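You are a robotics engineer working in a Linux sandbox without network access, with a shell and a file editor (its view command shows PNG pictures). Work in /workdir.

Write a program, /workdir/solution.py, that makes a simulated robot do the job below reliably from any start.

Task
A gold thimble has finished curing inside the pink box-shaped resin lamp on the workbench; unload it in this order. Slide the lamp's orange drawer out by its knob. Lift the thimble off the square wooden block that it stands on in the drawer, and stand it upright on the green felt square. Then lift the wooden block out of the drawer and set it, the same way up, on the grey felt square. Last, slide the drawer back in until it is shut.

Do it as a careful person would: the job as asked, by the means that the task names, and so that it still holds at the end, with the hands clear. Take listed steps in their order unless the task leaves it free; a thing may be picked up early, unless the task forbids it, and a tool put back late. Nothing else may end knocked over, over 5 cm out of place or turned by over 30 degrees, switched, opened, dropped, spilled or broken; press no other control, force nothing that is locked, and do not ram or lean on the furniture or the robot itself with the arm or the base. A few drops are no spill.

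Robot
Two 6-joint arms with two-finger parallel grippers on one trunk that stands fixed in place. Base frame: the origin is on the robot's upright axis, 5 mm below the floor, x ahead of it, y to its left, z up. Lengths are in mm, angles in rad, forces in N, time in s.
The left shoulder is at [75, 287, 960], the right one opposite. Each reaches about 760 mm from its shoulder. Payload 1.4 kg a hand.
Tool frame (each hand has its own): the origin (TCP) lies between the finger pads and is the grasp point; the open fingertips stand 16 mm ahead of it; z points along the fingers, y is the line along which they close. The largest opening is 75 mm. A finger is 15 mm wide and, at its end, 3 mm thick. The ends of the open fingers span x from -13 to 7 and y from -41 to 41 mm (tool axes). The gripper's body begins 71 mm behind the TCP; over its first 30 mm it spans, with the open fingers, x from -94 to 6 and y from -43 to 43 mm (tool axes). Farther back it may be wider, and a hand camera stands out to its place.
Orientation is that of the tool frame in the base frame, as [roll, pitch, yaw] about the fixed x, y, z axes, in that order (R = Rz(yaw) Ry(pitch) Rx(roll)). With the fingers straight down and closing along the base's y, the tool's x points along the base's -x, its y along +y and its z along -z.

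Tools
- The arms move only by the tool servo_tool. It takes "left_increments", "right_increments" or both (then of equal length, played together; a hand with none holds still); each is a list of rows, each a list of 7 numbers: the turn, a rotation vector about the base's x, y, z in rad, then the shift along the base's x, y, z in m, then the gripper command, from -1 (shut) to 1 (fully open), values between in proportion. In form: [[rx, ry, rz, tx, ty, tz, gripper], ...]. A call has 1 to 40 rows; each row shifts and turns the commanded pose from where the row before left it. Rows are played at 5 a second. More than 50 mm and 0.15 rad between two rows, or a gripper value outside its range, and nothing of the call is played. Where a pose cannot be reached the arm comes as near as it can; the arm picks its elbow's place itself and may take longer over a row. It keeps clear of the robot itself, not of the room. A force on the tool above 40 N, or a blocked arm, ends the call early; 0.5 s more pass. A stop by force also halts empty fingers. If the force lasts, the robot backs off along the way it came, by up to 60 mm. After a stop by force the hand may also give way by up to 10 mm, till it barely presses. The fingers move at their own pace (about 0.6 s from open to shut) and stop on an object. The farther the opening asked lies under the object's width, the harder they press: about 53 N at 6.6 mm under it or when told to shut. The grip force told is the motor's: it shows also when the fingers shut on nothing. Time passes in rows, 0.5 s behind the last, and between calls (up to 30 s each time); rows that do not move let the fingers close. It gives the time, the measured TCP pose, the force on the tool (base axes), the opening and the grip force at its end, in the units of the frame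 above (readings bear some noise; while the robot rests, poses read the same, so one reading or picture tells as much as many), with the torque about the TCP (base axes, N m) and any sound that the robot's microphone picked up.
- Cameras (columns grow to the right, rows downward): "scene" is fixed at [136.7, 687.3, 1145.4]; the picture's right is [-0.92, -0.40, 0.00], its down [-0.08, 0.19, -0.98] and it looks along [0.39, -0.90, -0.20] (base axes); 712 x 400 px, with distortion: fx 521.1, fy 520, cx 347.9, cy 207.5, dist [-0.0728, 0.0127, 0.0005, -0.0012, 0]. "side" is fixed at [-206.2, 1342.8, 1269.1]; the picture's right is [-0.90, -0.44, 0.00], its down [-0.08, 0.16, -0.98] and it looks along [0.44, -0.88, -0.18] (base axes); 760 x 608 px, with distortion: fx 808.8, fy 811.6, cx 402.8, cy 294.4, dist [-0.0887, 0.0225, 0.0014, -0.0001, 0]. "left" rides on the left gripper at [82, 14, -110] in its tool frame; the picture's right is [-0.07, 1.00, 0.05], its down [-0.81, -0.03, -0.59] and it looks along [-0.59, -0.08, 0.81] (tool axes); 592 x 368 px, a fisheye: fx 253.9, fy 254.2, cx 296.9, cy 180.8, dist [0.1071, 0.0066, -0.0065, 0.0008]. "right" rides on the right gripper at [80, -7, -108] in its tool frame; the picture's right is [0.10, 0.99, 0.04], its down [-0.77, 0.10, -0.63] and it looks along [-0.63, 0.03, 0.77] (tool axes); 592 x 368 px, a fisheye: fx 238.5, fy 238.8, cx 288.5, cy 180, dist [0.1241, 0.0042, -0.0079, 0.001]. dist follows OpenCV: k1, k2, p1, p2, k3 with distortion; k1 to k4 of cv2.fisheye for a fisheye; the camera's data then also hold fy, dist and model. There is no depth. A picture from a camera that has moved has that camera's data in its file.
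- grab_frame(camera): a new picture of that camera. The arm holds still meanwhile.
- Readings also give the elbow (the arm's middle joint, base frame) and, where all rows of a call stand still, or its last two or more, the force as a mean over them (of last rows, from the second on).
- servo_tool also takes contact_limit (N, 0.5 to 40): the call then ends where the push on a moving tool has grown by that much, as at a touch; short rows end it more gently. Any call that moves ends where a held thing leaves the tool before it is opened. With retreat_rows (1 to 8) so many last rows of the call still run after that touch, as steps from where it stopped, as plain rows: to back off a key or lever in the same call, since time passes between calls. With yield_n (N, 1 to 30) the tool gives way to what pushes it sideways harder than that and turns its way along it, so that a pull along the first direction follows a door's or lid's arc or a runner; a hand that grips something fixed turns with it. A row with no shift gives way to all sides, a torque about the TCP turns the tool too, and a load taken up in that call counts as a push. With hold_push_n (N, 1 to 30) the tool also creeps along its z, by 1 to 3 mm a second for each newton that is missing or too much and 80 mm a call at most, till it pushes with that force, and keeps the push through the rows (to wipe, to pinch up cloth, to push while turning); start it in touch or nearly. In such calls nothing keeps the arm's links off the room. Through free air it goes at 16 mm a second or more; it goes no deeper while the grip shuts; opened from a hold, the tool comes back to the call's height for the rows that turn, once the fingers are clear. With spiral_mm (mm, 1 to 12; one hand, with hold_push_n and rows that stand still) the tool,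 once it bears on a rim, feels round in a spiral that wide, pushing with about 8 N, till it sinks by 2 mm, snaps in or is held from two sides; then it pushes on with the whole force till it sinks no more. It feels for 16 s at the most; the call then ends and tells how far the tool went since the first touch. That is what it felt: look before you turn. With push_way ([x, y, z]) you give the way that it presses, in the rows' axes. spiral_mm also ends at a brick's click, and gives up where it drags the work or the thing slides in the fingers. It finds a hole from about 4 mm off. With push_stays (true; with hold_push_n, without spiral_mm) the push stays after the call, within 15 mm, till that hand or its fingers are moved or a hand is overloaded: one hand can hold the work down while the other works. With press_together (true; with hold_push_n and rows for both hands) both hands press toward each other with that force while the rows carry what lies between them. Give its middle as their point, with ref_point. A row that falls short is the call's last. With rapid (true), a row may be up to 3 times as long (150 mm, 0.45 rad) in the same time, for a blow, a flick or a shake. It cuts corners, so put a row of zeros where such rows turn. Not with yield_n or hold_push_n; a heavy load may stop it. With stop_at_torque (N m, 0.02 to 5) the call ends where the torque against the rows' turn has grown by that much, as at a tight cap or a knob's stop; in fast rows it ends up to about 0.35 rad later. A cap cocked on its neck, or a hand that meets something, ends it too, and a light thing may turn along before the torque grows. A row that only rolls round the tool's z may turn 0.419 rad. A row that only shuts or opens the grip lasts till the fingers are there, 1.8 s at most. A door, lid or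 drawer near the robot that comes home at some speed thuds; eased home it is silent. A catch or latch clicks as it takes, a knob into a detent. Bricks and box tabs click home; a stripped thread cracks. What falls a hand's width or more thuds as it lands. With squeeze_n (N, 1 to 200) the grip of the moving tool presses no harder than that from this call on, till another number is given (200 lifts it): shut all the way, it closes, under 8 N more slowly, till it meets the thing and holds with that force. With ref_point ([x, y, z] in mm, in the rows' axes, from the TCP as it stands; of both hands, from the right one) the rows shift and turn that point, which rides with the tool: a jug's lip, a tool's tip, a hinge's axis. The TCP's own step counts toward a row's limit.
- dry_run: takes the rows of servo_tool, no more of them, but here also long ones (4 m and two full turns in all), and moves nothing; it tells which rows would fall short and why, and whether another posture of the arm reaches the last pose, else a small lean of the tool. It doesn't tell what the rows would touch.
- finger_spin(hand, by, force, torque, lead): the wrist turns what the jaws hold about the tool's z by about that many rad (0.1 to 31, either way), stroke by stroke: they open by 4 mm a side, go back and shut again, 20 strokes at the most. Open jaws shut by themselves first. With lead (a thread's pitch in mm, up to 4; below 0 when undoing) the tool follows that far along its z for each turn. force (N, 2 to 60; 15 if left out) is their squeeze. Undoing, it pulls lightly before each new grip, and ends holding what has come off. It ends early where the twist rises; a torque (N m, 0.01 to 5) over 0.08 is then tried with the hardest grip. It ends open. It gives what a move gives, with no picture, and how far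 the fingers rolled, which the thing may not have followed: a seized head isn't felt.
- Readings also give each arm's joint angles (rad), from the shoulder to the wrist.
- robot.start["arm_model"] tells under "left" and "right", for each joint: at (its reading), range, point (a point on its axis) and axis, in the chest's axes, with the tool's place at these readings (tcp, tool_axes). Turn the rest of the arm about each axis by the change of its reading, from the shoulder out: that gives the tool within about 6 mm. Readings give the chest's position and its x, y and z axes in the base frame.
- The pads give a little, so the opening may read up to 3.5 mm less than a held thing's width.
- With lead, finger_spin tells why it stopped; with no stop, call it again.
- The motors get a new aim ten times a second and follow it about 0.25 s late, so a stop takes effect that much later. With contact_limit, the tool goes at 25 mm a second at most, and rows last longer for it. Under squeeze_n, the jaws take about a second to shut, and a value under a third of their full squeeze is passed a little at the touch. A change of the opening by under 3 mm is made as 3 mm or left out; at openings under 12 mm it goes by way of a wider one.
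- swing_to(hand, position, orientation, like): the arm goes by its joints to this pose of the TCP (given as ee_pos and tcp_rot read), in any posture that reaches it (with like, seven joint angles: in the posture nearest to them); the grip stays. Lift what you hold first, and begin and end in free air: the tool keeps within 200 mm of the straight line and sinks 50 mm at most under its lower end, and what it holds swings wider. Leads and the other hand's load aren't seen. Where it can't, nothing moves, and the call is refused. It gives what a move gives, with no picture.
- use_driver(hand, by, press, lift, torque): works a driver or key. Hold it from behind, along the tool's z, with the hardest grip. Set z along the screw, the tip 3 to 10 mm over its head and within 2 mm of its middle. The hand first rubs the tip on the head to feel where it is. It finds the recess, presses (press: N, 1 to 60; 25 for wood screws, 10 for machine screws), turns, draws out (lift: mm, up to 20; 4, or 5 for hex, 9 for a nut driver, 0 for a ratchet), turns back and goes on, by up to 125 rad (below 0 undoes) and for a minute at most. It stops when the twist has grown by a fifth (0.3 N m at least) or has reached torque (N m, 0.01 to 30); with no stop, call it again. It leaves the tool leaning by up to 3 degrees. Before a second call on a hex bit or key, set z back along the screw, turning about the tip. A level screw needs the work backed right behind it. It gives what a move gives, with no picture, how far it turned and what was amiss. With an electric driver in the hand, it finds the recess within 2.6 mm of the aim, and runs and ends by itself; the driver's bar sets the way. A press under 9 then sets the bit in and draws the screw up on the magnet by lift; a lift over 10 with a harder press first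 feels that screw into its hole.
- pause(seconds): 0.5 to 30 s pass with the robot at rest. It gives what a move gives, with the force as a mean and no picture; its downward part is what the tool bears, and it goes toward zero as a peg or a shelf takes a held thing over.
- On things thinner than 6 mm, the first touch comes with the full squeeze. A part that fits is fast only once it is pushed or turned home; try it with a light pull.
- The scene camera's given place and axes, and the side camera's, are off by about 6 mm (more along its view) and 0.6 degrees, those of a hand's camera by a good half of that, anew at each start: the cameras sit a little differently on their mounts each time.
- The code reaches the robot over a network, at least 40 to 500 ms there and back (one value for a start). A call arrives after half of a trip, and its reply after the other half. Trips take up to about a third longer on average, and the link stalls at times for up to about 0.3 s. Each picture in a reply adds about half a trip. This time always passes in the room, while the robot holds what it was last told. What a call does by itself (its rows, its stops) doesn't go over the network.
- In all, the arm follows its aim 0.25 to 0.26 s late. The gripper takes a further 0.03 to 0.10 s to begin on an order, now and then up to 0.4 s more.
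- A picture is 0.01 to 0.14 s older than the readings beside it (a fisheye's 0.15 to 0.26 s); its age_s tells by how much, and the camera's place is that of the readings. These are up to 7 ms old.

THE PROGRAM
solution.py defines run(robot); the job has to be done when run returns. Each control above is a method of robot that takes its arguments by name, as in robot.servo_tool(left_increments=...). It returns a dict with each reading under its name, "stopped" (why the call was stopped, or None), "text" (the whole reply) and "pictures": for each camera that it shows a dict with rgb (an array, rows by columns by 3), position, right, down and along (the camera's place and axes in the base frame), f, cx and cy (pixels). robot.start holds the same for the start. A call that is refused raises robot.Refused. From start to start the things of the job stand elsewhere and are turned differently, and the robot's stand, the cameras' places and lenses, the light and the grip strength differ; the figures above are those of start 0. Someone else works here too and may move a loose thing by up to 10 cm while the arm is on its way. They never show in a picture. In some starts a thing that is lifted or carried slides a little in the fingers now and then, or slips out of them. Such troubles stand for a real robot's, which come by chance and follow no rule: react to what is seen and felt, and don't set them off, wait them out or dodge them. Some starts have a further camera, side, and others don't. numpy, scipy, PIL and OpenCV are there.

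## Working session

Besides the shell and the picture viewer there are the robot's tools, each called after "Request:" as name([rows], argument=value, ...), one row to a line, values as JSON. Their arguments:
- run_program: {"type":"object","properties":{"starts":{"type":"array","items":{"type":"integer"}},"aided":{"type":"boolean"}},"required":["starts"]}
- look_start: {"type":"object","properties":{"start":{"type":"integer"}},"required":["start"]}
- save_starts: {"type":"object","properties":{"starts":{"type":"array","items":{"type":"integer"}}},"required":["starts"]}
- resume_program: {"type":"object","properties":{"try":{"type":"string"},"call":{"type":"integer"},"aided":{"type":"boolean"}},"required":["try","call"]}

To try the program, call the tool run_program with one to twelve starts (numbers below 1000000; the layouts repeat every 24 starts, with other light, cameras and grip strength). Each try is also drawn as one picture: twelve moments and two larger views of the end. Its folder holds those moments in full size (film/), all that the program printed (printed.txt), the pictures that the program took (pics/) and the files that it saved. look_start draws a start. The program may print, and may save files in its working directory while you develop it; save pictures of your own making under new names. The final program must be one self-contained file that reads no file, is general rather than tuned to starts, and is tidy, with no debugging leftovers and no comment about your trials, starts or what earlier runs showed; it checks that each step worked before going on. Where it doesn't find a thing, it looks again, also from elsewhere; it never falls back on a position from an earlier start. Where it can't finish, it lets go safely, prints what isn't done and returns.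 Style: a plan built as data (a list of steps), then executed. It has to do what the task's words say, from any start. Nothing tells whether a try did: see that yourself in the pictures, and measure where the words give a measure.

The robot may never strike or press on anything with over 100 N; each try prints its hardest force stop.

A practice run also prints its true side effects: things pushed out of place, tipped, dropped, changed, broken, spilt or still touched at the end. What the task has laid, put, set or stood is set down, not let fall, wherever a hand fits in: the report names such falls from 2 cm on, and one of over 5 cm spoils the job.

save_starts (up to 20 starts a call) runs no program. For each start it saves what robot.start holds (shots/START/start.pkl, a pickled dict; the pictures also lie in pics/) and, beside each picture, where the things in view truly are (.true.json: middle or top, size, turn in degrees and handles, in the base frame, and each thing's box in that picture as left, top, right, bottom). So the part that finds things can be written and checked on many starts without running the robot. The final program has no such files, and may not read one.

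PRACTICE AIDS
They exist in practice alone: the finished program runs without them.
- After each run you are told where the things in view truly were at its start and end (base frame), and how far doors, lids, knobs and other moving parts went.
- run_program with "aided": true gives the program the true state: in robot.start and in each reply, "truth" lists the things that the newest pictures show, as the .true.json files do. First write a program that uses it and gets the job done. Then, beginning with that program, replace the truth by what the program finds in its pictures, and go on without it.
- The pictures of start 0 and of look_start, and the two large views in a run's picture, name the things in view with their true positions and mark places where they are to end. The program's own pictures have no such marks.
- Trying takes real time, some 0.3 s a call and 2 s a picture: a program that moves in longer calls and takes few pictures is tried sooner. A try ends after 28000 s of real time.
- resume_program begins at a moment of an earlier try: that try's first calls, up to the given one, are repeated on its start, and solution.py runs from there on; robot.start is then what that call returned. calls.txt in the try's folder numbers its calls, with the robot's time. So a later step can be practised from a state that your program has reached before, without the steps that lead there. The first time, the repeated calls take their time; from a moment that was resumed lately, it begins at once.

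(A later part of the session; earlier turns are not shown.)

```bash
cd /workdir && cat src/30_arm.py src/40_scene.py
```

```text
# ---------------------------------------------------------------- arms

FRICTION_LAG = np.array([4, 12, 12, 9, 6, 4]) * 1e-3    # rad by which a moving joint trails its command
STIFFNESS = np.array([80, 80, 80, 10, 10, 10]) * 1e3    # N mm per rad
LEAST_ELBOW_BEND = 0.58
WIDE_OPEN = 75


class Chain:
    """Kinematics of one arm."""

    def __init__(self, model, chest):
        self.used = [i for i, (low, high) in enumerate(model["range"]) if high > low]
        self.rest, self.limits = np.array(model["at"])[self.used], np.array(model["range"])[self.used].T
        self.points = chest @ np.array(model["point"])[self.used]
        self.axes = unit(np.array(model["axis"])[self.used]) @ chest.axes.T
        self.tool = chest @ Pose(model["tcp"], Rotation.from_matrix(np.array(model["tool_axes"]).T).as_matrix())

    def links(self, joints):
        """The tool's pose, and each joint's place and axis."""
        link, points, axes = Pose(), [], []
        for point, axis, angle in zip(self.points, self.axes, joints - self.rest):
            points.append(link @ point)
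            axes.append(link.axes @ axis)
            spin = turn(axis * angle)
            link = link @ Pose(point - spin @ point, spin)
        return link @ self.tool, np.array(points), np.array(axes)

    def pose(self, joints):
        return self.links(joints)[0]

    def solve(self, goal, joints=(0, 0.8, 1.2, 0.5, 1.57, 0)):
        """Joint angles that come nearest to a pose, and whether they reach it."""
        for _ in range(25):
            tool, points, axes = self.links(joints)
            miss = np.r_[goal.position - tool.position, 200 * turn_between(tool.axes, goal.axes)]
            if np.linalg.norm(miss) < 0.05:
                break
            slopes = np.c_[np.cross(axes, tool.position - points), 200 * axes]
            change = slopes @ np.linalg.solve(slopes.T @ slopes + 25 * np.eye(6), miss)
            joints = np.clip(joints + change * min(1, 0.4 / abs(change).max()), *self.limits)
        return joints, np.linalg.norm(miss) < 0.5

    def reaches(self, goal):
        """Whether a pose can be reached with some room to spare."""
        joints, reached = self.solve(goal)
        return reached and joints[2] > LEAST_ELBOW_BEND and abs(joints - self.limits).min() > 0.08


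class Arm:
    """One arm as its motors read it. Its commands lead the soft joints by their friction and load."""

    def __init__(self, robot, name, readings):
        self.robot, self.name, self.readings = robot, name, readings
        self.side = 1 if name == "left" else -1
        chest = Pose(readings["chest position"], np.array(readings["chest axes"], float).T)
        self.chain = Chain(readings["arm_model"][name], chest)
        self.lag, self.strain = np.zeros(6), np.zeros(6)
        self.asked_opening = WIDE_OPEN
        self.camera_place = self.pose().inverse() @ readings["pictures"][name]["position"]

    def read(self, what):
        return np.array(self.readings[f"{self.name}_{what}"], float)

    def pose(self):
        return Pose(self.read("ee_pos"), Rotation.from_euler("xyz", self.read("tcp_rot")).as_matrix())

    def joints(self):
        return self.chain.solve(self.pose(), self.read("joint angles")[self.chain.used])[0]

    def play(self, commands, **options):
        """Shift the command through a series of joint angles; tells whether that ran to its end."""
        poses = [self.chain.pose(joints) for joints in commands]
        grip = 2 * self.asked_opening / WIDE_OPEN - 1
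        rows = [np.r_[turn_between(a.axes, b.axes), (b.position - a.position) / 1000, grip].tolist()
                for a, b in zip(poses, poses[1:])]
        for first in range(0, len(rows), 40):
            reply = self.robot.servo_tool(**{f"{self.name}_increments": rows[first:first + 40]}, **options)
            self.readings.update(reply)
            if reply["stopped"]:
                return False
        return True

    def move(self, goals, stride):
        """Go in straight lines through poses, `stride` mm a row."""
        start, joints = self.pose(), self.joints()
        commands = [joints + self.lag]
        for goal in goals:
            length = max(np.linalg.norm(goal.position - start.position),
                         300 * np.linalg.norm(turn_between(start.axes, goal.axes)))
            for share in np.linspace(0, 1, int(length / stride) + 2)[1:]:
                onward = self.chain.solve(start.toward(goal, share), joints)[0]
                self.lag = np.clip(self.lag + 4 * (onward - joints), -FRICTION_LAG, FRICTION_LAG)
                joints = onward
                commands.append(joints + self.lag)
            start = goal
        return self.play(commands)

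    def press(self, force):
        """Let the fingertips, where they rest, bear on something with this force."""
        joints = self.joints()
        tool, points, axes = self.chain.links(joints)
        if not self.strain.any():
            self.pressed_from = joints + self.lag
        strain = np.cross(axes, tool @ FINGERTIP - points) @ force / STIFFNESS
        count = int(abs(strain - self.strain).sum() / 0.07) + 2
        commands, self.strain = self.pressed_from + np.linspace(self.strain, strain, count), strain
        return self.play(commands)

    def grip(self, opening, **options):
        """Open or shut the fingers; gives the opening that they come to."""
        self.asked_opening = opening
        self.play([self.joints()] * 6, **options)
        return float(self.read("grip_width"))


# ---------------------------------------------------------------- where things are

PIXEL = 1 / 250    # rad


class Belief:
    """A Gaussian over named groups of numbers (mm and degrees)."""

    def __init__(self, slots, mean, spread):
        self.slots, self.mean, self.spread = slots, mean, spread

    @classmethod
    def of(cls, deviations):
        ends = np.cumsum([len(values) for values in deviations.values()])
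        slots = dict(zip(deviations, np.split(np.arange(ends[-1]), ends[:-1])))
        return cls(slots, np.zeros(ends[-1]), np.diag(np.concatenate(list(deviations.values())) ** 2.0))

    def __getitem__(self, name):
        return self.mean[self.slots[name]]

    def at(self, mean):
        return Belief(self.slots, mean, self.spread)

    def reset(self, name, values, deviations):
        """This belief with one group set anew."""
        slot, mean, spread = self.slots[name], self.mean.copy(), self.spread.copy()
        spread[slot] = spread[:, slot] = 0
        mean[slot], spread[slot, slot] = values, np.square(deviations)
        return Belief(self.slots, mean, spread)

    def loosened(self, name, deviations):
        """This belief with one group less certain."""
        slot, spread = self.slots[name], self.spread.copy()
        spread[slot, slot] += np.square(deviations)
        return Belief(self.slots, self.mean, spread)


def edge_misses(shape, points, slopes, outline):
    """Pair outline points with a shape's edges: their offsets and distances in pixels, and the offsets' slopes."""
    first, second = shape.edges(points)
    rays, outward = outline[:, 0], outline[:, 1]
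    normals = np.cross(points[first], points[second])
    lengths = np.linalg.norm(normals, axis=1) + 1e-9
    normals /= lengths[:, None]
    offsets = rays @ normals.T
    beyond = np.maximum(rays @ np.cross(unit(points[first]), normals).T,
                        rays @ np.cross(normals, unit(points[second])).T).clip(0)
    gaps, skew = np.hypot(offsets, beyond) / PIXEL, 1 - outward @ normals.T
    edge = (gaps + 60 * (skew - 0.15).clip(0)).argmin(1)
    pairs = np.arange(len(rays)), edge
    rows = (np.einsum("spc,pc->ps", slopes[:, first[edge]], np.cross(points[second[edge]], rays))
            + np.einsum("spc,pc->ps", slopes[:, second[edge]], np.cross(rays, points[first[edge]])))
    return offsets[pairs] / PIXEL, gaps[pairs], rows / lengths[edge, None] / PIXEL


def fit(prior, groups, shape, seen, outline):
    """Kalman update that lays a shape on an outline. `seen` gives its points in the camera's axes for a belief.

    Returns the new belief, how many outline points agree with it, and how surprising it is.
    """
    free = np.concatenate([prior.slots[name] for name in groups])
    firmness = np.linalg.inv(prior.spread[np.ix_(free, free)])
    carry = prior.spread[:, free] @ firmness
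    change = np.zeros(len(free))
    for tolerances in ((30, 20), (12, 8, 5), (4, 3, 2), (1.5, 1.5, 1.5)):
        base, mean = change, prior.mean + carry @ change
        points = seen(prior.at(mean))
        slopes = np.array([(seen(prior.at(mean + 0.01 * nudge)) - points) / 0.01 for nudge in np.eye(len(mean))[free]])
        for tolerance in tolerances:
            offsets, gaps, rows = edge_misses(shape, points + np.tensordot(change - base, slopes, 1), slopes, outline)
            weights = 1 / (1 + (gaps / tolerance) ** 2) ** 2 / (tolerance * max(1.5, len(outline) / 50))
            total = firmness + rows.T @ (rows * weights[:, None])
            change = change - np.linalg.solve(total, firmness @ change + rows.T @ (weights * offsets))
    spread = prior.spread + carry @ (np.linalg.inv(total) - prior.spread[np.ix_(free, free)]) @ carry.T
    belief = Belief(prior.slots, prior.mean + carry @ change, (spread + spread.T) / 2)
    return belief, int((gaps < 1.3).sum()), change @ firmness @ change


class Scene:
    """Where the things are, and how far each hand and its camera are off their readings."""

    PLAY = [0.12, 0.12, 0.12, 0.25, 0.35, 0.35]
    ANYWHERE = [150, 150, 40]

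    def __init__(self, robot, arms):
        self.robot, self.arms = robot, arms
        deviations = {"bench": [40], "lamp": self.ANYWHERE, "slide": [10], "green felt": self.ANYWHERE,
                      "grey felt": self.ANYWHERE, "block": [2, 2, 0.5, 0.1, 0.1, 2],
                      "thimble": [6, 6, 0.5, 0.1, 0.1, 0.1], "thimble size": [6, 6]}
        for name in arms:
            deviations.update({f"{name} joints": [1, 2.5, 2.5, 2.5, 2.5, 3.5], f"{name} sag": [1, 1, 1],
                               f"{name} play": self.PLAY, f"{name} mount": [3, 2.5, 3, 0.35, 0.35, 0.35]})
        self.belief = Belief.of(deviations)
        self.belief.mean[self.belief.slots["bench"]] = robot.start["chest position"][2] - 100
        self.belief.mean[self.belief.slots["block"][:3]] = NEST
        self.belief.mean[self.belief.slots["thimble"][:3]] = NEST + Z * BLOCK[1][2]
        self.carrier = {"thimble": "drawer", "block": "drawer"}
        self.found = set()
        self.looked_from = {name: arm.joints() for name, arm in arms.items()}

    @property
    def slide(self):
        return self.belief["slide"][0]

    def joint_error(self, arm, joints, belief):
        points = arm.chain.links(joints)[1]
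        levers = np.linalg.norm((points[5] - points[1:4])[:, :2], axis=1) / 300
        sag = np.r_[0, belief[f"{arm.name} sag"] * levers, 0, 0]
        return (belief[f"{arm.name} joints"] + belief[f"{arm.name} play"] + sag) * DEG

    def reading_for(self, arm, goal):
        """What the arm has to read for its hand to be truly at this pose."""
        joints = arm.chain.solve(goal)[0]
        return arm.chain.pose(joints - self.joint_error(arm, joints - self.joint_error(arm, joints, self.belief), self.belief))

    def pose(self, name, belief=None, joints=None):
        """The frame of a thing or a hand."""
        belief = belief or self.belief
        if name in self.arms:
            arm = self.arms[name]
            joints = arm.joints() if joints is None else joints
            return arm.chain.pose(joints + self.joint_error(arm, joints, belief))
        if name == "bench":
            return Pose(Z * belief["bench"])
        if name == "drawer":
            return self.pose("lamp", belief) @ Pose(-X * belief["slide"])
        values = belief[name]
        if name in self.carrier:
            return self.pose(self.carrier[name], belief, joints) @ Pose(values[:3], turn(values[3:] * DEG))
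        return Pose(np.r_[values[:2], belief["bench"]], turn(Z * values[2] * DEG))

    def groups(self, name):
        """The groups of the belief that the frame of a thing or a hand hangs on."""
        if name in self.arms:
            return [f"{name} {part}" for part in ("joints", "sag", "play", "mount")]
        if name in self.carrier:
            return [name, "thimble size"] + self.groups(self.carrier[name])
        return ["bench", "lamp", "slide"] if name == "drawer" else ["bench", name]

    def hand_over(self, name, carrier, deviations):
        """From now on the thing rides with this hand, or stands on the bench."""
        local = self.pose(carrier).inverse() @ self.pose(name)
        self.carrier[name] = carrier
        self.belief = self.belief.reset(name, np.r_[local.position, turn_between(np.eye(3), local.axes) / DEG], deviations)

    def look(self, arm):
        """Take a picture with a hand's camera and learn from it; gives the names of the things seen."""
        view = View(self, arm, Picture(self.robot.grab_frame(camera=arm.name)["pictures"][arm.name], arm.pose()))
        travel = abs(view.joints - self.looked_from[arm.name])
        self.looked_from[arm.name] = view.joints
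        self.belief = self.belief.reset(f"{arm.name} play", 0, self.PLAY)
        self.belief = self.belief.loosened(f"{arm.name} joints", 0.3 * np.sqrt(travel))
        return view.learn()


class View:
    """One picture's evidence about the scene."""

    def __init__(self, scene, arm, picture):
        self.scene, self.arm, self.picture, self.joints = scene, arm, picture, arm.joints()

    def mount(self, belief):
        error, mount = belief[f"{self.arm.name} mount"], self.picture.mount
        return Pose(mount.position + error[:3], turn(error[3:] * DEG) @ mount.axes)

    def camera(self, belief):
        return self.scene.pose(self.arm.name, belief, self.joints) @ self.mount(belief)

    def seen(self, name, belief, points=None):
        """Points of a thing in the camera's axes."""
        points = SHAPES[name].points if points is None else points
        if name == "thimble":
            points = points * (1 + belief["thimble size"][[0, 0, 1]] / 100)
        return self.camera(belief).inverse() @ self.scene.pose(name, belief, self.joints) @ points

    def around(self, name, margin):
        """Mask of the picture within a margin (mm) of where a thing should be."""
        points = SHAPES[name].points
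        box = corners(points.min(0) - margin, points.max(0) + margin)
        return self.picture.covered(self.seen(name, self.scene.belief, box))

    def match(self, name, outline, prior=None, least=20, share=0.5):
        """Take an outline for this thing if it fits, and learn from it."""
        if len(outline) < least:
            return False
        groups = dict.fromkeys(self.scene.groups(self.arm.name) + self.scene.groups(name))
        belief, agreeing, surprise = fit(prior or self.scene.belief, groups, SHAPES[name],
                                         lambda belief: self.seen(name, belief), outline)
        good = agreeing >= max(least, share * len(outline)) and surprise < 45
        if good:
            self.scene.belief = belief
        return good

    def spot(self, outline, height):
        """Where an outline's middle is if it is at this height over the bench; None if that is out of the work area."""
        camera = self.camera(self.scene.belief)
        ray = camera.axes @ outline[:, 0].sum(0)
        if ray[2] < 0:
            spot = camera.position + ray * (self.scene.belief["bench"][0] + height - camera.position[2]) / ray[2]
            if 250 < spot[0] < 850 and abs(spot[1]) < 480:
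                return spot
        return None

    def locate(self, name, group, outlines, height):
        """Find a thing that stands on the bench: where it was, or else wherever it is now."""
        scene, outlines = self.scene, list(outlines)
        if name in scene.found and any(self.match(name, outline) for outline in outlines):
            return True
        for outline in outlines:
            spot = self.spot(outline, height)
            if spot is not None:
                start = scene.belief[group] + np.r_[(spot - scene.pose(name).position)[:2], 0]
                if self.match(name, outline, scene.belief.reset(group, start, scene.ANYWHERE), 26, 0.65):
                    return True
        return False

    def learn_mount(self):
        """Correct the camera's place on the hand by the outline of the empty fingers."""
        opening = self.arm.read("grip_width")
        if opening < 30 or self.arm.asked_opening < 30:
            return
        shape, scene = fingers(opening), self.scene
        points = self.mount(scene.belief).inverse() @ shape.points
        near = grown(np.any([self.picture.covered(half) for half in np.split(points, 2)], 0), 14)
        outline = self.picture.outline(self.picture.dark, ~near, holes=True)
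        if len(outline) > 60:
            belief, agreeing, surprise = fit(scene.belief, [f"{self.arm.name} mount"], shape,
                                             lambda belief: self.mount(belief).inverse() @ shape.points, outline)
            if agreeing > 90 and surprise < 45:
                scene.belief = belief

    def learn(self):
        scene, picture = self.scene, self.picture
        self.learn_mount()
        sighted = {"drawer": self.locate("drawer", "lamp", picture.drawers(), KNOB[2])}
        for name in ("green felt", "grey felt"):
            sighted[name] = self.locate(name, name, picture.felts(name), FELT_TOP)
        if sighted["drawer"]:
            outlines = picture.displays(self.around("lamp", 40))
            sighted["lamp"] = any(self.match("lamp", outline, least=12) for outline in outlines)
        cover = picture.dark | grown(picture.orange, 3)
        for name, mask, hidden, channels in (("thimble", picture.gold, cover, [2]),
                                             ("block", picture.wood, cover | grown(picture.gold, 5), [0, 1, 2])):
            carrier = scene.carrier[name]
            if carrier == "drawer" and scene.slide < 60 or carrier in scene.arms and carrier != self.arm.name:
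                continue
            near = self.around(name, 8)
            outlines = [picture.outline(region, hidden | ~near, channels=channels) for region in regions(mask & near, 40, 1)]
            sighted[name] = any(self.match(name, outline, least=12) for outline in outlines)
        names = {name for name in sighted if sighted[name]}
        scene.found |= names
        return names
```

```bash
cd /workdir && cat src/50_plan.py src/60_job.py; cat dev.py
```

```text
# ---------------------------------------------------------------- choosing hand poses

# For each thing: where the fingertips go (ahead of its middle, over its foot), the opening, the grip in N,
# and the widths at which the fingers may stop on it.
GRIPS = {
    "thimble": dict(ahead=1.5, height=4.5, opening=40, squeeze=20, widths=(10, 24)),
    "block": dict(ahead=4, height=9, opening=WIDE_OPEN, squeeze=30, widths=(43, 56)),
    "knob": dict(opening=42, squeeze=35, widths=(16, 25)),
}
SOLIDS = [("lamp", HOUSING), ("drawer", FRONT_PLATE), ("drawer", ([22, -72, 7], [160, 72, 13])),
          ("drawer", (KNOB - (6, 10, 10), KNOB + (20, 10, 10))), ("bench", ([0, -1000, -50], [1000, 1000, 0])),
          ("thimble", ([-9, -9, 0], [9, 9, 23])), ("block", BLOCK)]
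HULLS = {"thimble": lathe([(10, 2), (9, 10), (7, 20)], 12),
         "block": np.array([[x, y, z] for x in np.linspace(-25, 25, 6) for y in np.linspace(-25, 25, 6) for z in (2, 24)])}
CAMERA_RADIUS = 20
CLUTTER_HEIGHT = 9


def distance_to_solids(scene, points, apart=()):
    """Each point's distance to the nearest known solid, except those named."""
    nearest = np.full(len(points), np.inf)
    for name, (low, high) in SOLIDS:
        if name not in apart:
            local = scene.pose(name).inverse() @ points
            outside = np.maximum(low - local, local - high)
            nearest = np.minimum(nearest, np.linalg.norm(outside.clip(0), axis=1) + outside.max(1).clip(max=0))
    return nearest


def crowding(scene, arm, pose, opening, apart):
    """By how many mm a hand's fingers and camera come too near to other things."""
    edges = fingers(opening).points.reshape(-1, 2, 3)
    finger_points = np.linspace(edges[:, 0], edges[:, 1], 5).reshape(-1, 3)
    camera = pose @ [arm.camera_place]
    rooms = [distance_to_solids(scene, pose @ finger_points, apart).min(),
             distance_to_solids(scene, camera).min() - CAMERA_RADIUS,
             camera[0, 2] - scene.belief["bench"][0] - CLUTTER_HEIGHT - CAMERA_RADIUS]
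    return sum(max(0, 5 - room) for room in rooms)


def first_in_reach(choices):
    """Of (cost, arm, poses, choice) entries, the cheapest choice whose poses its arm all reaches."""
    for _, arm, poses, choice in sorted(choices, key=lambda entry: entry[0]):
        if all(arm.chain.reaches(pose) for pose in poses):
            return choice
    raise Failed("it is out of reach")


def bearing(arm, position):
    return heading(position - arm.chain.points[0])


def fingertips_at(position, axes):
    return Pose(position - axes @ FINGERTIP, axes)


def plan_rest(scene, arm):
    """Where, in the lamp's frame, the steadying hand rests: on the front left of the top, far from the start key."""
    lamp, spot = scene.pose("lamp"), np.array([55, 40, HOUSING[1][2]])
    yaw = min(-28, bearing(arm, lamp @ spot) - heading(lamp.axes[:, 0]))
    rests = {pitch: fingertips_at(spot, hand_axes(pitch, yaw)) for pitch in range(42, 85, 3)}
    return first_in_reach((pitch, arm, [lamp @ rest, lamp @ rest.moved(Z * 20)], rest) for pitch, rest in rests.items())


def plan_knob_grasp(scene, arm):
    """The grasp on the knob, in the drawer's frame, rolled away from the steadying hand."""
    lamp, choices = scene.pose("lamp"), []
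    for pitch in range(38, 66, 3):
        for yaw in (0, 6, 12):
            axes = turn(X * 40 * DEG) @ hand_axes(pitch, yaw)
            grasp = Pose(KNOB - 6 * axes[:, 2], axes)
            stroke = [lamp @ grasp.moved(-X * slide) for slide in np.linspace(0, TRAVEL, 8)]
            crowded = max(crowding(scene, arm, pose, GRIPS["knob"]["opening"], ["drawer", "lamp"]) for pose in stroke)
            choices.append((pitch + yaw + 3 * crowded, arm, stroke[:1], grasp))
    return first_in_reach(choices)


def plan_grasp(scene, name, felt):
    """The arm and its grasp, in the thing's frame, with which a thing can be taken to its felt."""
    thing, grip, choices = scene.pose(name), GRIPS[name], []
    facing, target = heading(thing.axes[:, 0]), scene.pose(felt).position
    for arm in scene.arms.values():
        straight = bearing(arm, thing.position)
        if name == "block":
            square = facing + 90 * round((straight - facing) / 90)
            yaws = {square + skew * np.sign(straight - square): skew for skew in (0, 6, 12)}
        else:
            yaws = {straight + swing: abs(swing) / 5 for swing in (0, -15, 15)}
        for yaw, cost in yaws.items():
            tips = thing.position + turn(Z * yaw * DEG) @ (grip["ahead"], 0, grip["height"])
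            for pitch in range(30, 61, 3):
                grasp = fingertips_at(tips, hand_axes(pitch, yaw))
                over_felt = fingertips_at(target + Z * 70, hand_axes(pitch, bearing(arm, target)))
                crowded = crowding(scene, arm, grasp, grip["opening"], ["thimble", "block"])
                stretch = np.linalg.norm(target - arm.chain.points[0]) / 20
                choices.append((pitch + cost + stretch + 3 * crowded, arm, [grasp, grasp.moved(Z * 30), over_felt],
                                (arm, thing.inverse() @ grasp)))
    return first_in_reach(choices)


def plan_set_down(scene, arm, name, felt, opening):
    """Where, in the felt's frame, the held thing is to stand: as near to the middle as the drawer allows."""
    patch, choices = scene.pose(felt), []
    grasp = scene.pose(name).inverse() @ scene.pose(arm.name)
    straight = bearing(arm, patch.position) - heading(np.cross(grasp.axes[:, 1], Z))
    offsets = sorted(np.mgrid[-27:28:3, -27:28:3].reshape(2, -1).T, key=np.linalg.norm)
    for swing in range(-45, 46, 15):
        for lean in (0, 5, 10):
            upright = turn(Z * (straight + swing) * DEG)
            axes = turn(upright @ grasp.axes[:, 1] * lean * DEG) @ upright
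            for offset in offsets:
                stand = Pose(patch @ np.r_[offset, FELT_TOP], axes)
                room = distance_to_solids(scene, stand @ HULLS[name], [name, "bench"]).min()
                if room < 0:
                    continue
                crowded = max(0, 6 - room) + crowding(scene, arm, stand @ grasp, opening, [name])
                choices.append((np.linalg.norm(offset) + abs(swing) / 10 + lean + 3 * crowded, arm,
                                [stand @ grasp, stand.moved(Z * 30) @ grasp], patch.inverse() @ stand))
                if not crowded:
                    break
    return first_in_reach(choices)


# ---------------------------------------------------------------- the steps

# Places for the left hand to look from, mirrored for the right: position, pitch, yaw.
LOOKOUTS = [((380, 240, 1050), 30, -35), ((400, 200, 1050), 45, -20), ((330, 170, 1050), 18, -10)]
SAFE_HEIGHT = 1000
CARRY_HEIGHT = 70
STEADY_FORCE = 18


class Job:
    """The steps of the job. Each checks its outcome and raises Failed if it did not come about."""

    def __init__(self, robot):
        readings = dict(robot.start)
        self.left, self.right = Arm(robot, "left", readings), Arm(robot, "right", readings)
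        self.scene = Scene(robot, {"left": self.left, "right": self.right})

    def go(self, arm, *goals, stride=25):
        if not arm.move([self.scene.reading_for(arm, goal) for goal in goals], stride):
            raise Failed(f"the {arm.name} hand was stopped on its way")

    def hand(self, arm):
        return self.scene.pose(arm.name)

    def see(self, arm, name):
        if name not in self.scene.look(arm):
            raise Failed(f"the {name} is not to be seen")

    def park(self, arm, lookout=LOOKOUTS[0]):
        (x, y, z), pitch, yaw = lookout
        start = self.hand(arm)
        goal = Pose((x, y * arm.side, z), hand_axes(pitch, yaw * arm.side))
        rise = max(0, SAFE_HEIGHT - start.position[2])
        arm.asked_opening = WIDE_OPEN
        self.go(arm, start.moved(Z * rise - X * rise / 4), goal, stride=30)

    def survey(self, needed):
        """Look from both hands, from one place after another, till these things have been seen."""
        missing = set(needed)
        for lookout in LOOKOUTS:
            for arm in (self.left, self.right):
                self.park(arm, lookout)
                missing -= self.scene.look(arm)
            if not missing:
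                return
        raise Failed("not found: " + ", ".join(sorted(missing)))

    def approach(self, arm, name, goal, standoffs, sight=None):
        """Come up to a pose in a thing's frame, looking at the thing from each stand-off (back, up)."""
        for back, up in standoffs:
            for _ in range(3):
                aim = self.scene.pose(name) @ goal
                ahead = unit(np.cross(aim.axes[:, 1], Z))
                self.go(arm, aim.moved(Z * up - ahead * back), stride=20)
                self.see(arm, sight or name)
                if np.linalg.norm((self.scene.pose(name) @ goal).position - aim.position) < 25:
                    break
        self.go(arm, self.scene.pose(name) @ goal, stride=6)

    def steady_lamp(self):
        """Press on the lamp's top with the left hand, since the lamp stands loose."""
        scene, arm = self.scene, self.left
        rest = plan_rest(scene, arm)
        arm.asked_opening = 0
        self.approach(arm, "lamp", rest, [(80, 45), (10, 16)], sight="drawer")
        arm.press(-Z * 2)
        scene.look(arm)
        arm.press(-Z * STEADY_FORCE)

    def release_lamp(self):
        arm = self.left
        arm.press(np.zeros(3))
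        self.go(arm, self.hand(arm).moved(Z * 35 - X * 10), stride=12)
        self.park(arm)

    def close_on(self, arm, name):
        width = arm.grip(0, squeeze_n=GRIPS[name]["squeeze"])
        low, high = GRIPS[name]["widths"]
        if not low < width < high:
            raise Failed(f"the fingers missed the {name}")
        return width

    def slide_drawer(self, stops):
        """Take the knob and slide the drawer through these openings while the other hand steadies the lamp."""
        scene, arm = self.scene, self.right
        self.steady_lamp()
        grasp = plan_knob_grasp(scene, arm)
        arm.asked_opening = GRIPS["knob"]["opening"]
        self.approach(arm, "drawer", grasp, [(60, 60), (22, 22)])
        self.close_on(arm, "knob")
        for stop in stops:
            before, inward = self.hand(arm), scene.pose("lamp").axes[:, 0]
            self.go(arm, before.moved(inward * (scene.slide - stop)), stride=6)
            drawn = (before.position - self.hand(arm).position) @ inward
            scene.belief = scene.belief.reset("slide", scene.slide + drawn, abs(drawn) / 2 + 1).loosened("lamp", [abs(drawn) / 2, 3, 2])
            scene.look(arm)
        arm.grip(GRIPS["knob"]["opening"])
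        self.go(arm, self.hand(arm).moved(Z * 30 - inward * 20), stride=10)
        self.park(arm)
        self.release_lamp()
        scene.belief = scene.belief.loosened("slide", 2).loosened("lamp", [3, 3, 1])
        scene.look(self.left)

    def pick(self, name, felt):
        scene = self.scene
        arm, grasp = plan_grasp(scene, name, felt)
        arm.asked_opening = GRIPS[name]["opening"]
        self.approach(arm, name, grasp, [(40, 75), (10, 36)])
        self.close_on(arm, name)
        scene.hand_over(name, arm.name, [2, 2, 2, 4, 4, 4])
        foot = scene.pose(name).position[2] - scene.belief["bench"][0]
        start = self.hand(arm)
        self.go(arm, start.moved(Z * 20), start.moved(Z * (CARRY_HEIGHT - foot) - X * 8), stride=10)
        scene.look(arm)

    def place(self, name, felt):
        scene = self.scene
        arm = scene.arms[scene.carrier[name]]
        opening = min(WIDE_OPEN, arm.read("grip_width") + 14)
        for up in (CARRY_HEIGHT - FELT_TOP, 25, -3):
            stand = scene.pose(felt) @ plan_set_down(scene, arm, name, felt, opening)
            self.go(arm, stand.moved(Z * up) @ scene.pose(name).inverse() @ self.hand(arm), stride=18 if up > 30 else 6)
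            scene.look(arm)
        arm.grip(opening)
        scene.hand_over(name, "bench", [4, 4, 2, 2, 2, 4])
        self.go(arm, self.hand(arm).moved(Z * 40 - X * 8), stride=8)
        scene.look(arm)
        self.park(arm)
        scene.look(arm)


PLAN = [
    ("find the lamp and the felts", Job.survey, (["drawer", "green felt", "grey felt"],)),
    ("slide the drawer out", Job.slide_drawer, ([15, 45, 80, 101],)),
    ("lift the thimble off the block", Job.pick, ("thimble", "green felt")),
    ("stand the thimble on the green felt", Job.place, ("thimble", "green felt")),
    ("lift the block out of the drawer", Job.pick, ("block", "grey felt")),
    ("set the block on the grey felt", Job.place, ("block", "grey felt")),
    ("slide the drawer shut", Job.slide_drawer, ([70, 30, 5, -3],)),
]


def run(robot):
    job = Job(robot)
    for words, step, arguments in PLAN:
        print(words)
        step(job, *arguments)

# ---- dev harness: logs every call, prints estimates against the truth
import pickle,traceback,sys
np.set_printoptions(linewidth=250,suppress=True,precision=1)
REPLAY=0;CALLS=[];LOOKS=[];TR={}
class Spy:
    def __init__(s,r):s.r=r;s.start=r.start;s.Refused=r.Refused
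    def servo_tool(s,**k):
        o=s.r.servo_tool(**k);CALLS.append(('servo',k,{a:b for a,b in o.items() if a!='pictures'}))
        ex={a:b for a,b in o.items() if a not in s.start and 'allow a turn' not in a and 'mean force' not in a and 'stops so' not in a}
        if ex or o['stopped']:print('   !!',o['stopped'],ex)
        return o
    def grab_frame(s,**k):
        o=s.r.grab_frame(**k);CALLS.append(('grab',k,dict(o)))
        for t in o.get('truth',[]):TR[t['name']]=t
        return o
_look=Scene.look
def look(S,arm,*a,**k):
    FITS.clear();h0=S.pose(arm.name).inverse();b={n:h0@S.pose(n).position for n in SHAPES};seen=_look(S,arm,*a,**k);h=S.pose(arm.name).inverse();o=CALLS[-1][2];T={t['name']:t for t in o.get('truth',[])}
    LOOKS.append((arm.name,o['pictures'][arm.name],[(f[0],f[1].parts,f[1].senses,f[2],f[3]) for f in FITS]))
    print(f'  L{len(LOOKS)-1}',arm.name[0],'|',', '.join(f[0] for f in FITS),'| jump',*[f"{n[:5]} {np.linalg.norm(h@S.pose(n).position-b[n]):.1f}" for n in sorted(seen)],'| slide %.1f'%S.slide,'lamp',S.belief['lamp'])
    tr=T.get('resin lamp tray')
    if tr:
        u=-unit(np.array(tr['axis']));print('       true slide',tr['now'],'lamp',(np.array(tr['handles'][0])+u*tr['now']),'%.1f'%heading(u),*[f"{n[-5:]} {T[n]['centre'][:2]} z{T[n]['foot_top_z'][0]-TR.setdefault('z',tr['handles'][0][2]-35):.0f} t{T[n]['tilt']}" for n in('thimble','printing block') if n in T])
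    for n in('thimble','block'):
        t=T.get(n if n=='thimble' else 'printing block')
        if S.carrier[n]!='drawer' and (n in seen or S.carrier[n]==arm.name):
            p=S.pose(n);print('       est',n,S.carrier[n],p.position-Z*S.belief['bench'],'tilt %.0f'%(np.arccos(min(1,p.axes[2,2]))/DEG),'true',t and (t['centre'][:2],t['foot_top_z'][0]-TR['z'],t['tilt']))
    return seen
Scene.look=look
_move=Arm.move
def move(A,goals,*a,**k):
    r=_move(A,goals,*a,**k);g=goals[-1];p=A.pose()
    print('  go',A.name[0],'t%.0f'%A.readings['time'],g.position.round(),'pitch %.0f yaw %.0f'%(np.arccos(-g.axes[2,2])/DEG,heading(g.axes[:,2])),'err',p.position-g.position,turn_between(g.axes,p.axes)/DEG,'F',A.read('ft_force'),'w',A.read('grip_width'));return r
Arm.move=move
_press=Arm.press
def press(A,f,*a,**k):
    p=A.pose();r=_press(A,f,*a,**k);print('  press',A.name[0],f,'moved',A.pose().position-p.position,turn_between(p.axes,A.pose().axes)/DEG,'F',A.read('ft_force'));return r
Arm.press=press
_grip=Arm.grip
def grip(A,*a,**k):
    p=A.pose();r=_grip(A,*a,**k);print('  grip',A.name[0],a,r,A.read('finger_force'),'moved',A.pose().position-p.position);return r
Arm.grip=grip
_run=run
def run(robot):
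    out=sys.stdout
    if not REPLAY:sys.stdout=open('dev.txt','w')
    try:_run(Spy(robot))
    except Exception:print('EXC',[(f.name,f.lineno) for f in traceback.extract_tb(sys.exc_info()[2])][2:],sys.exc_info()[1])
    finally:
        if not REPLAY:pickle.dump((CALLS,LOOKS,dict(robot.start)),open('log.pkl','wb'));sys.stdout.close();sys.stdout=out
```

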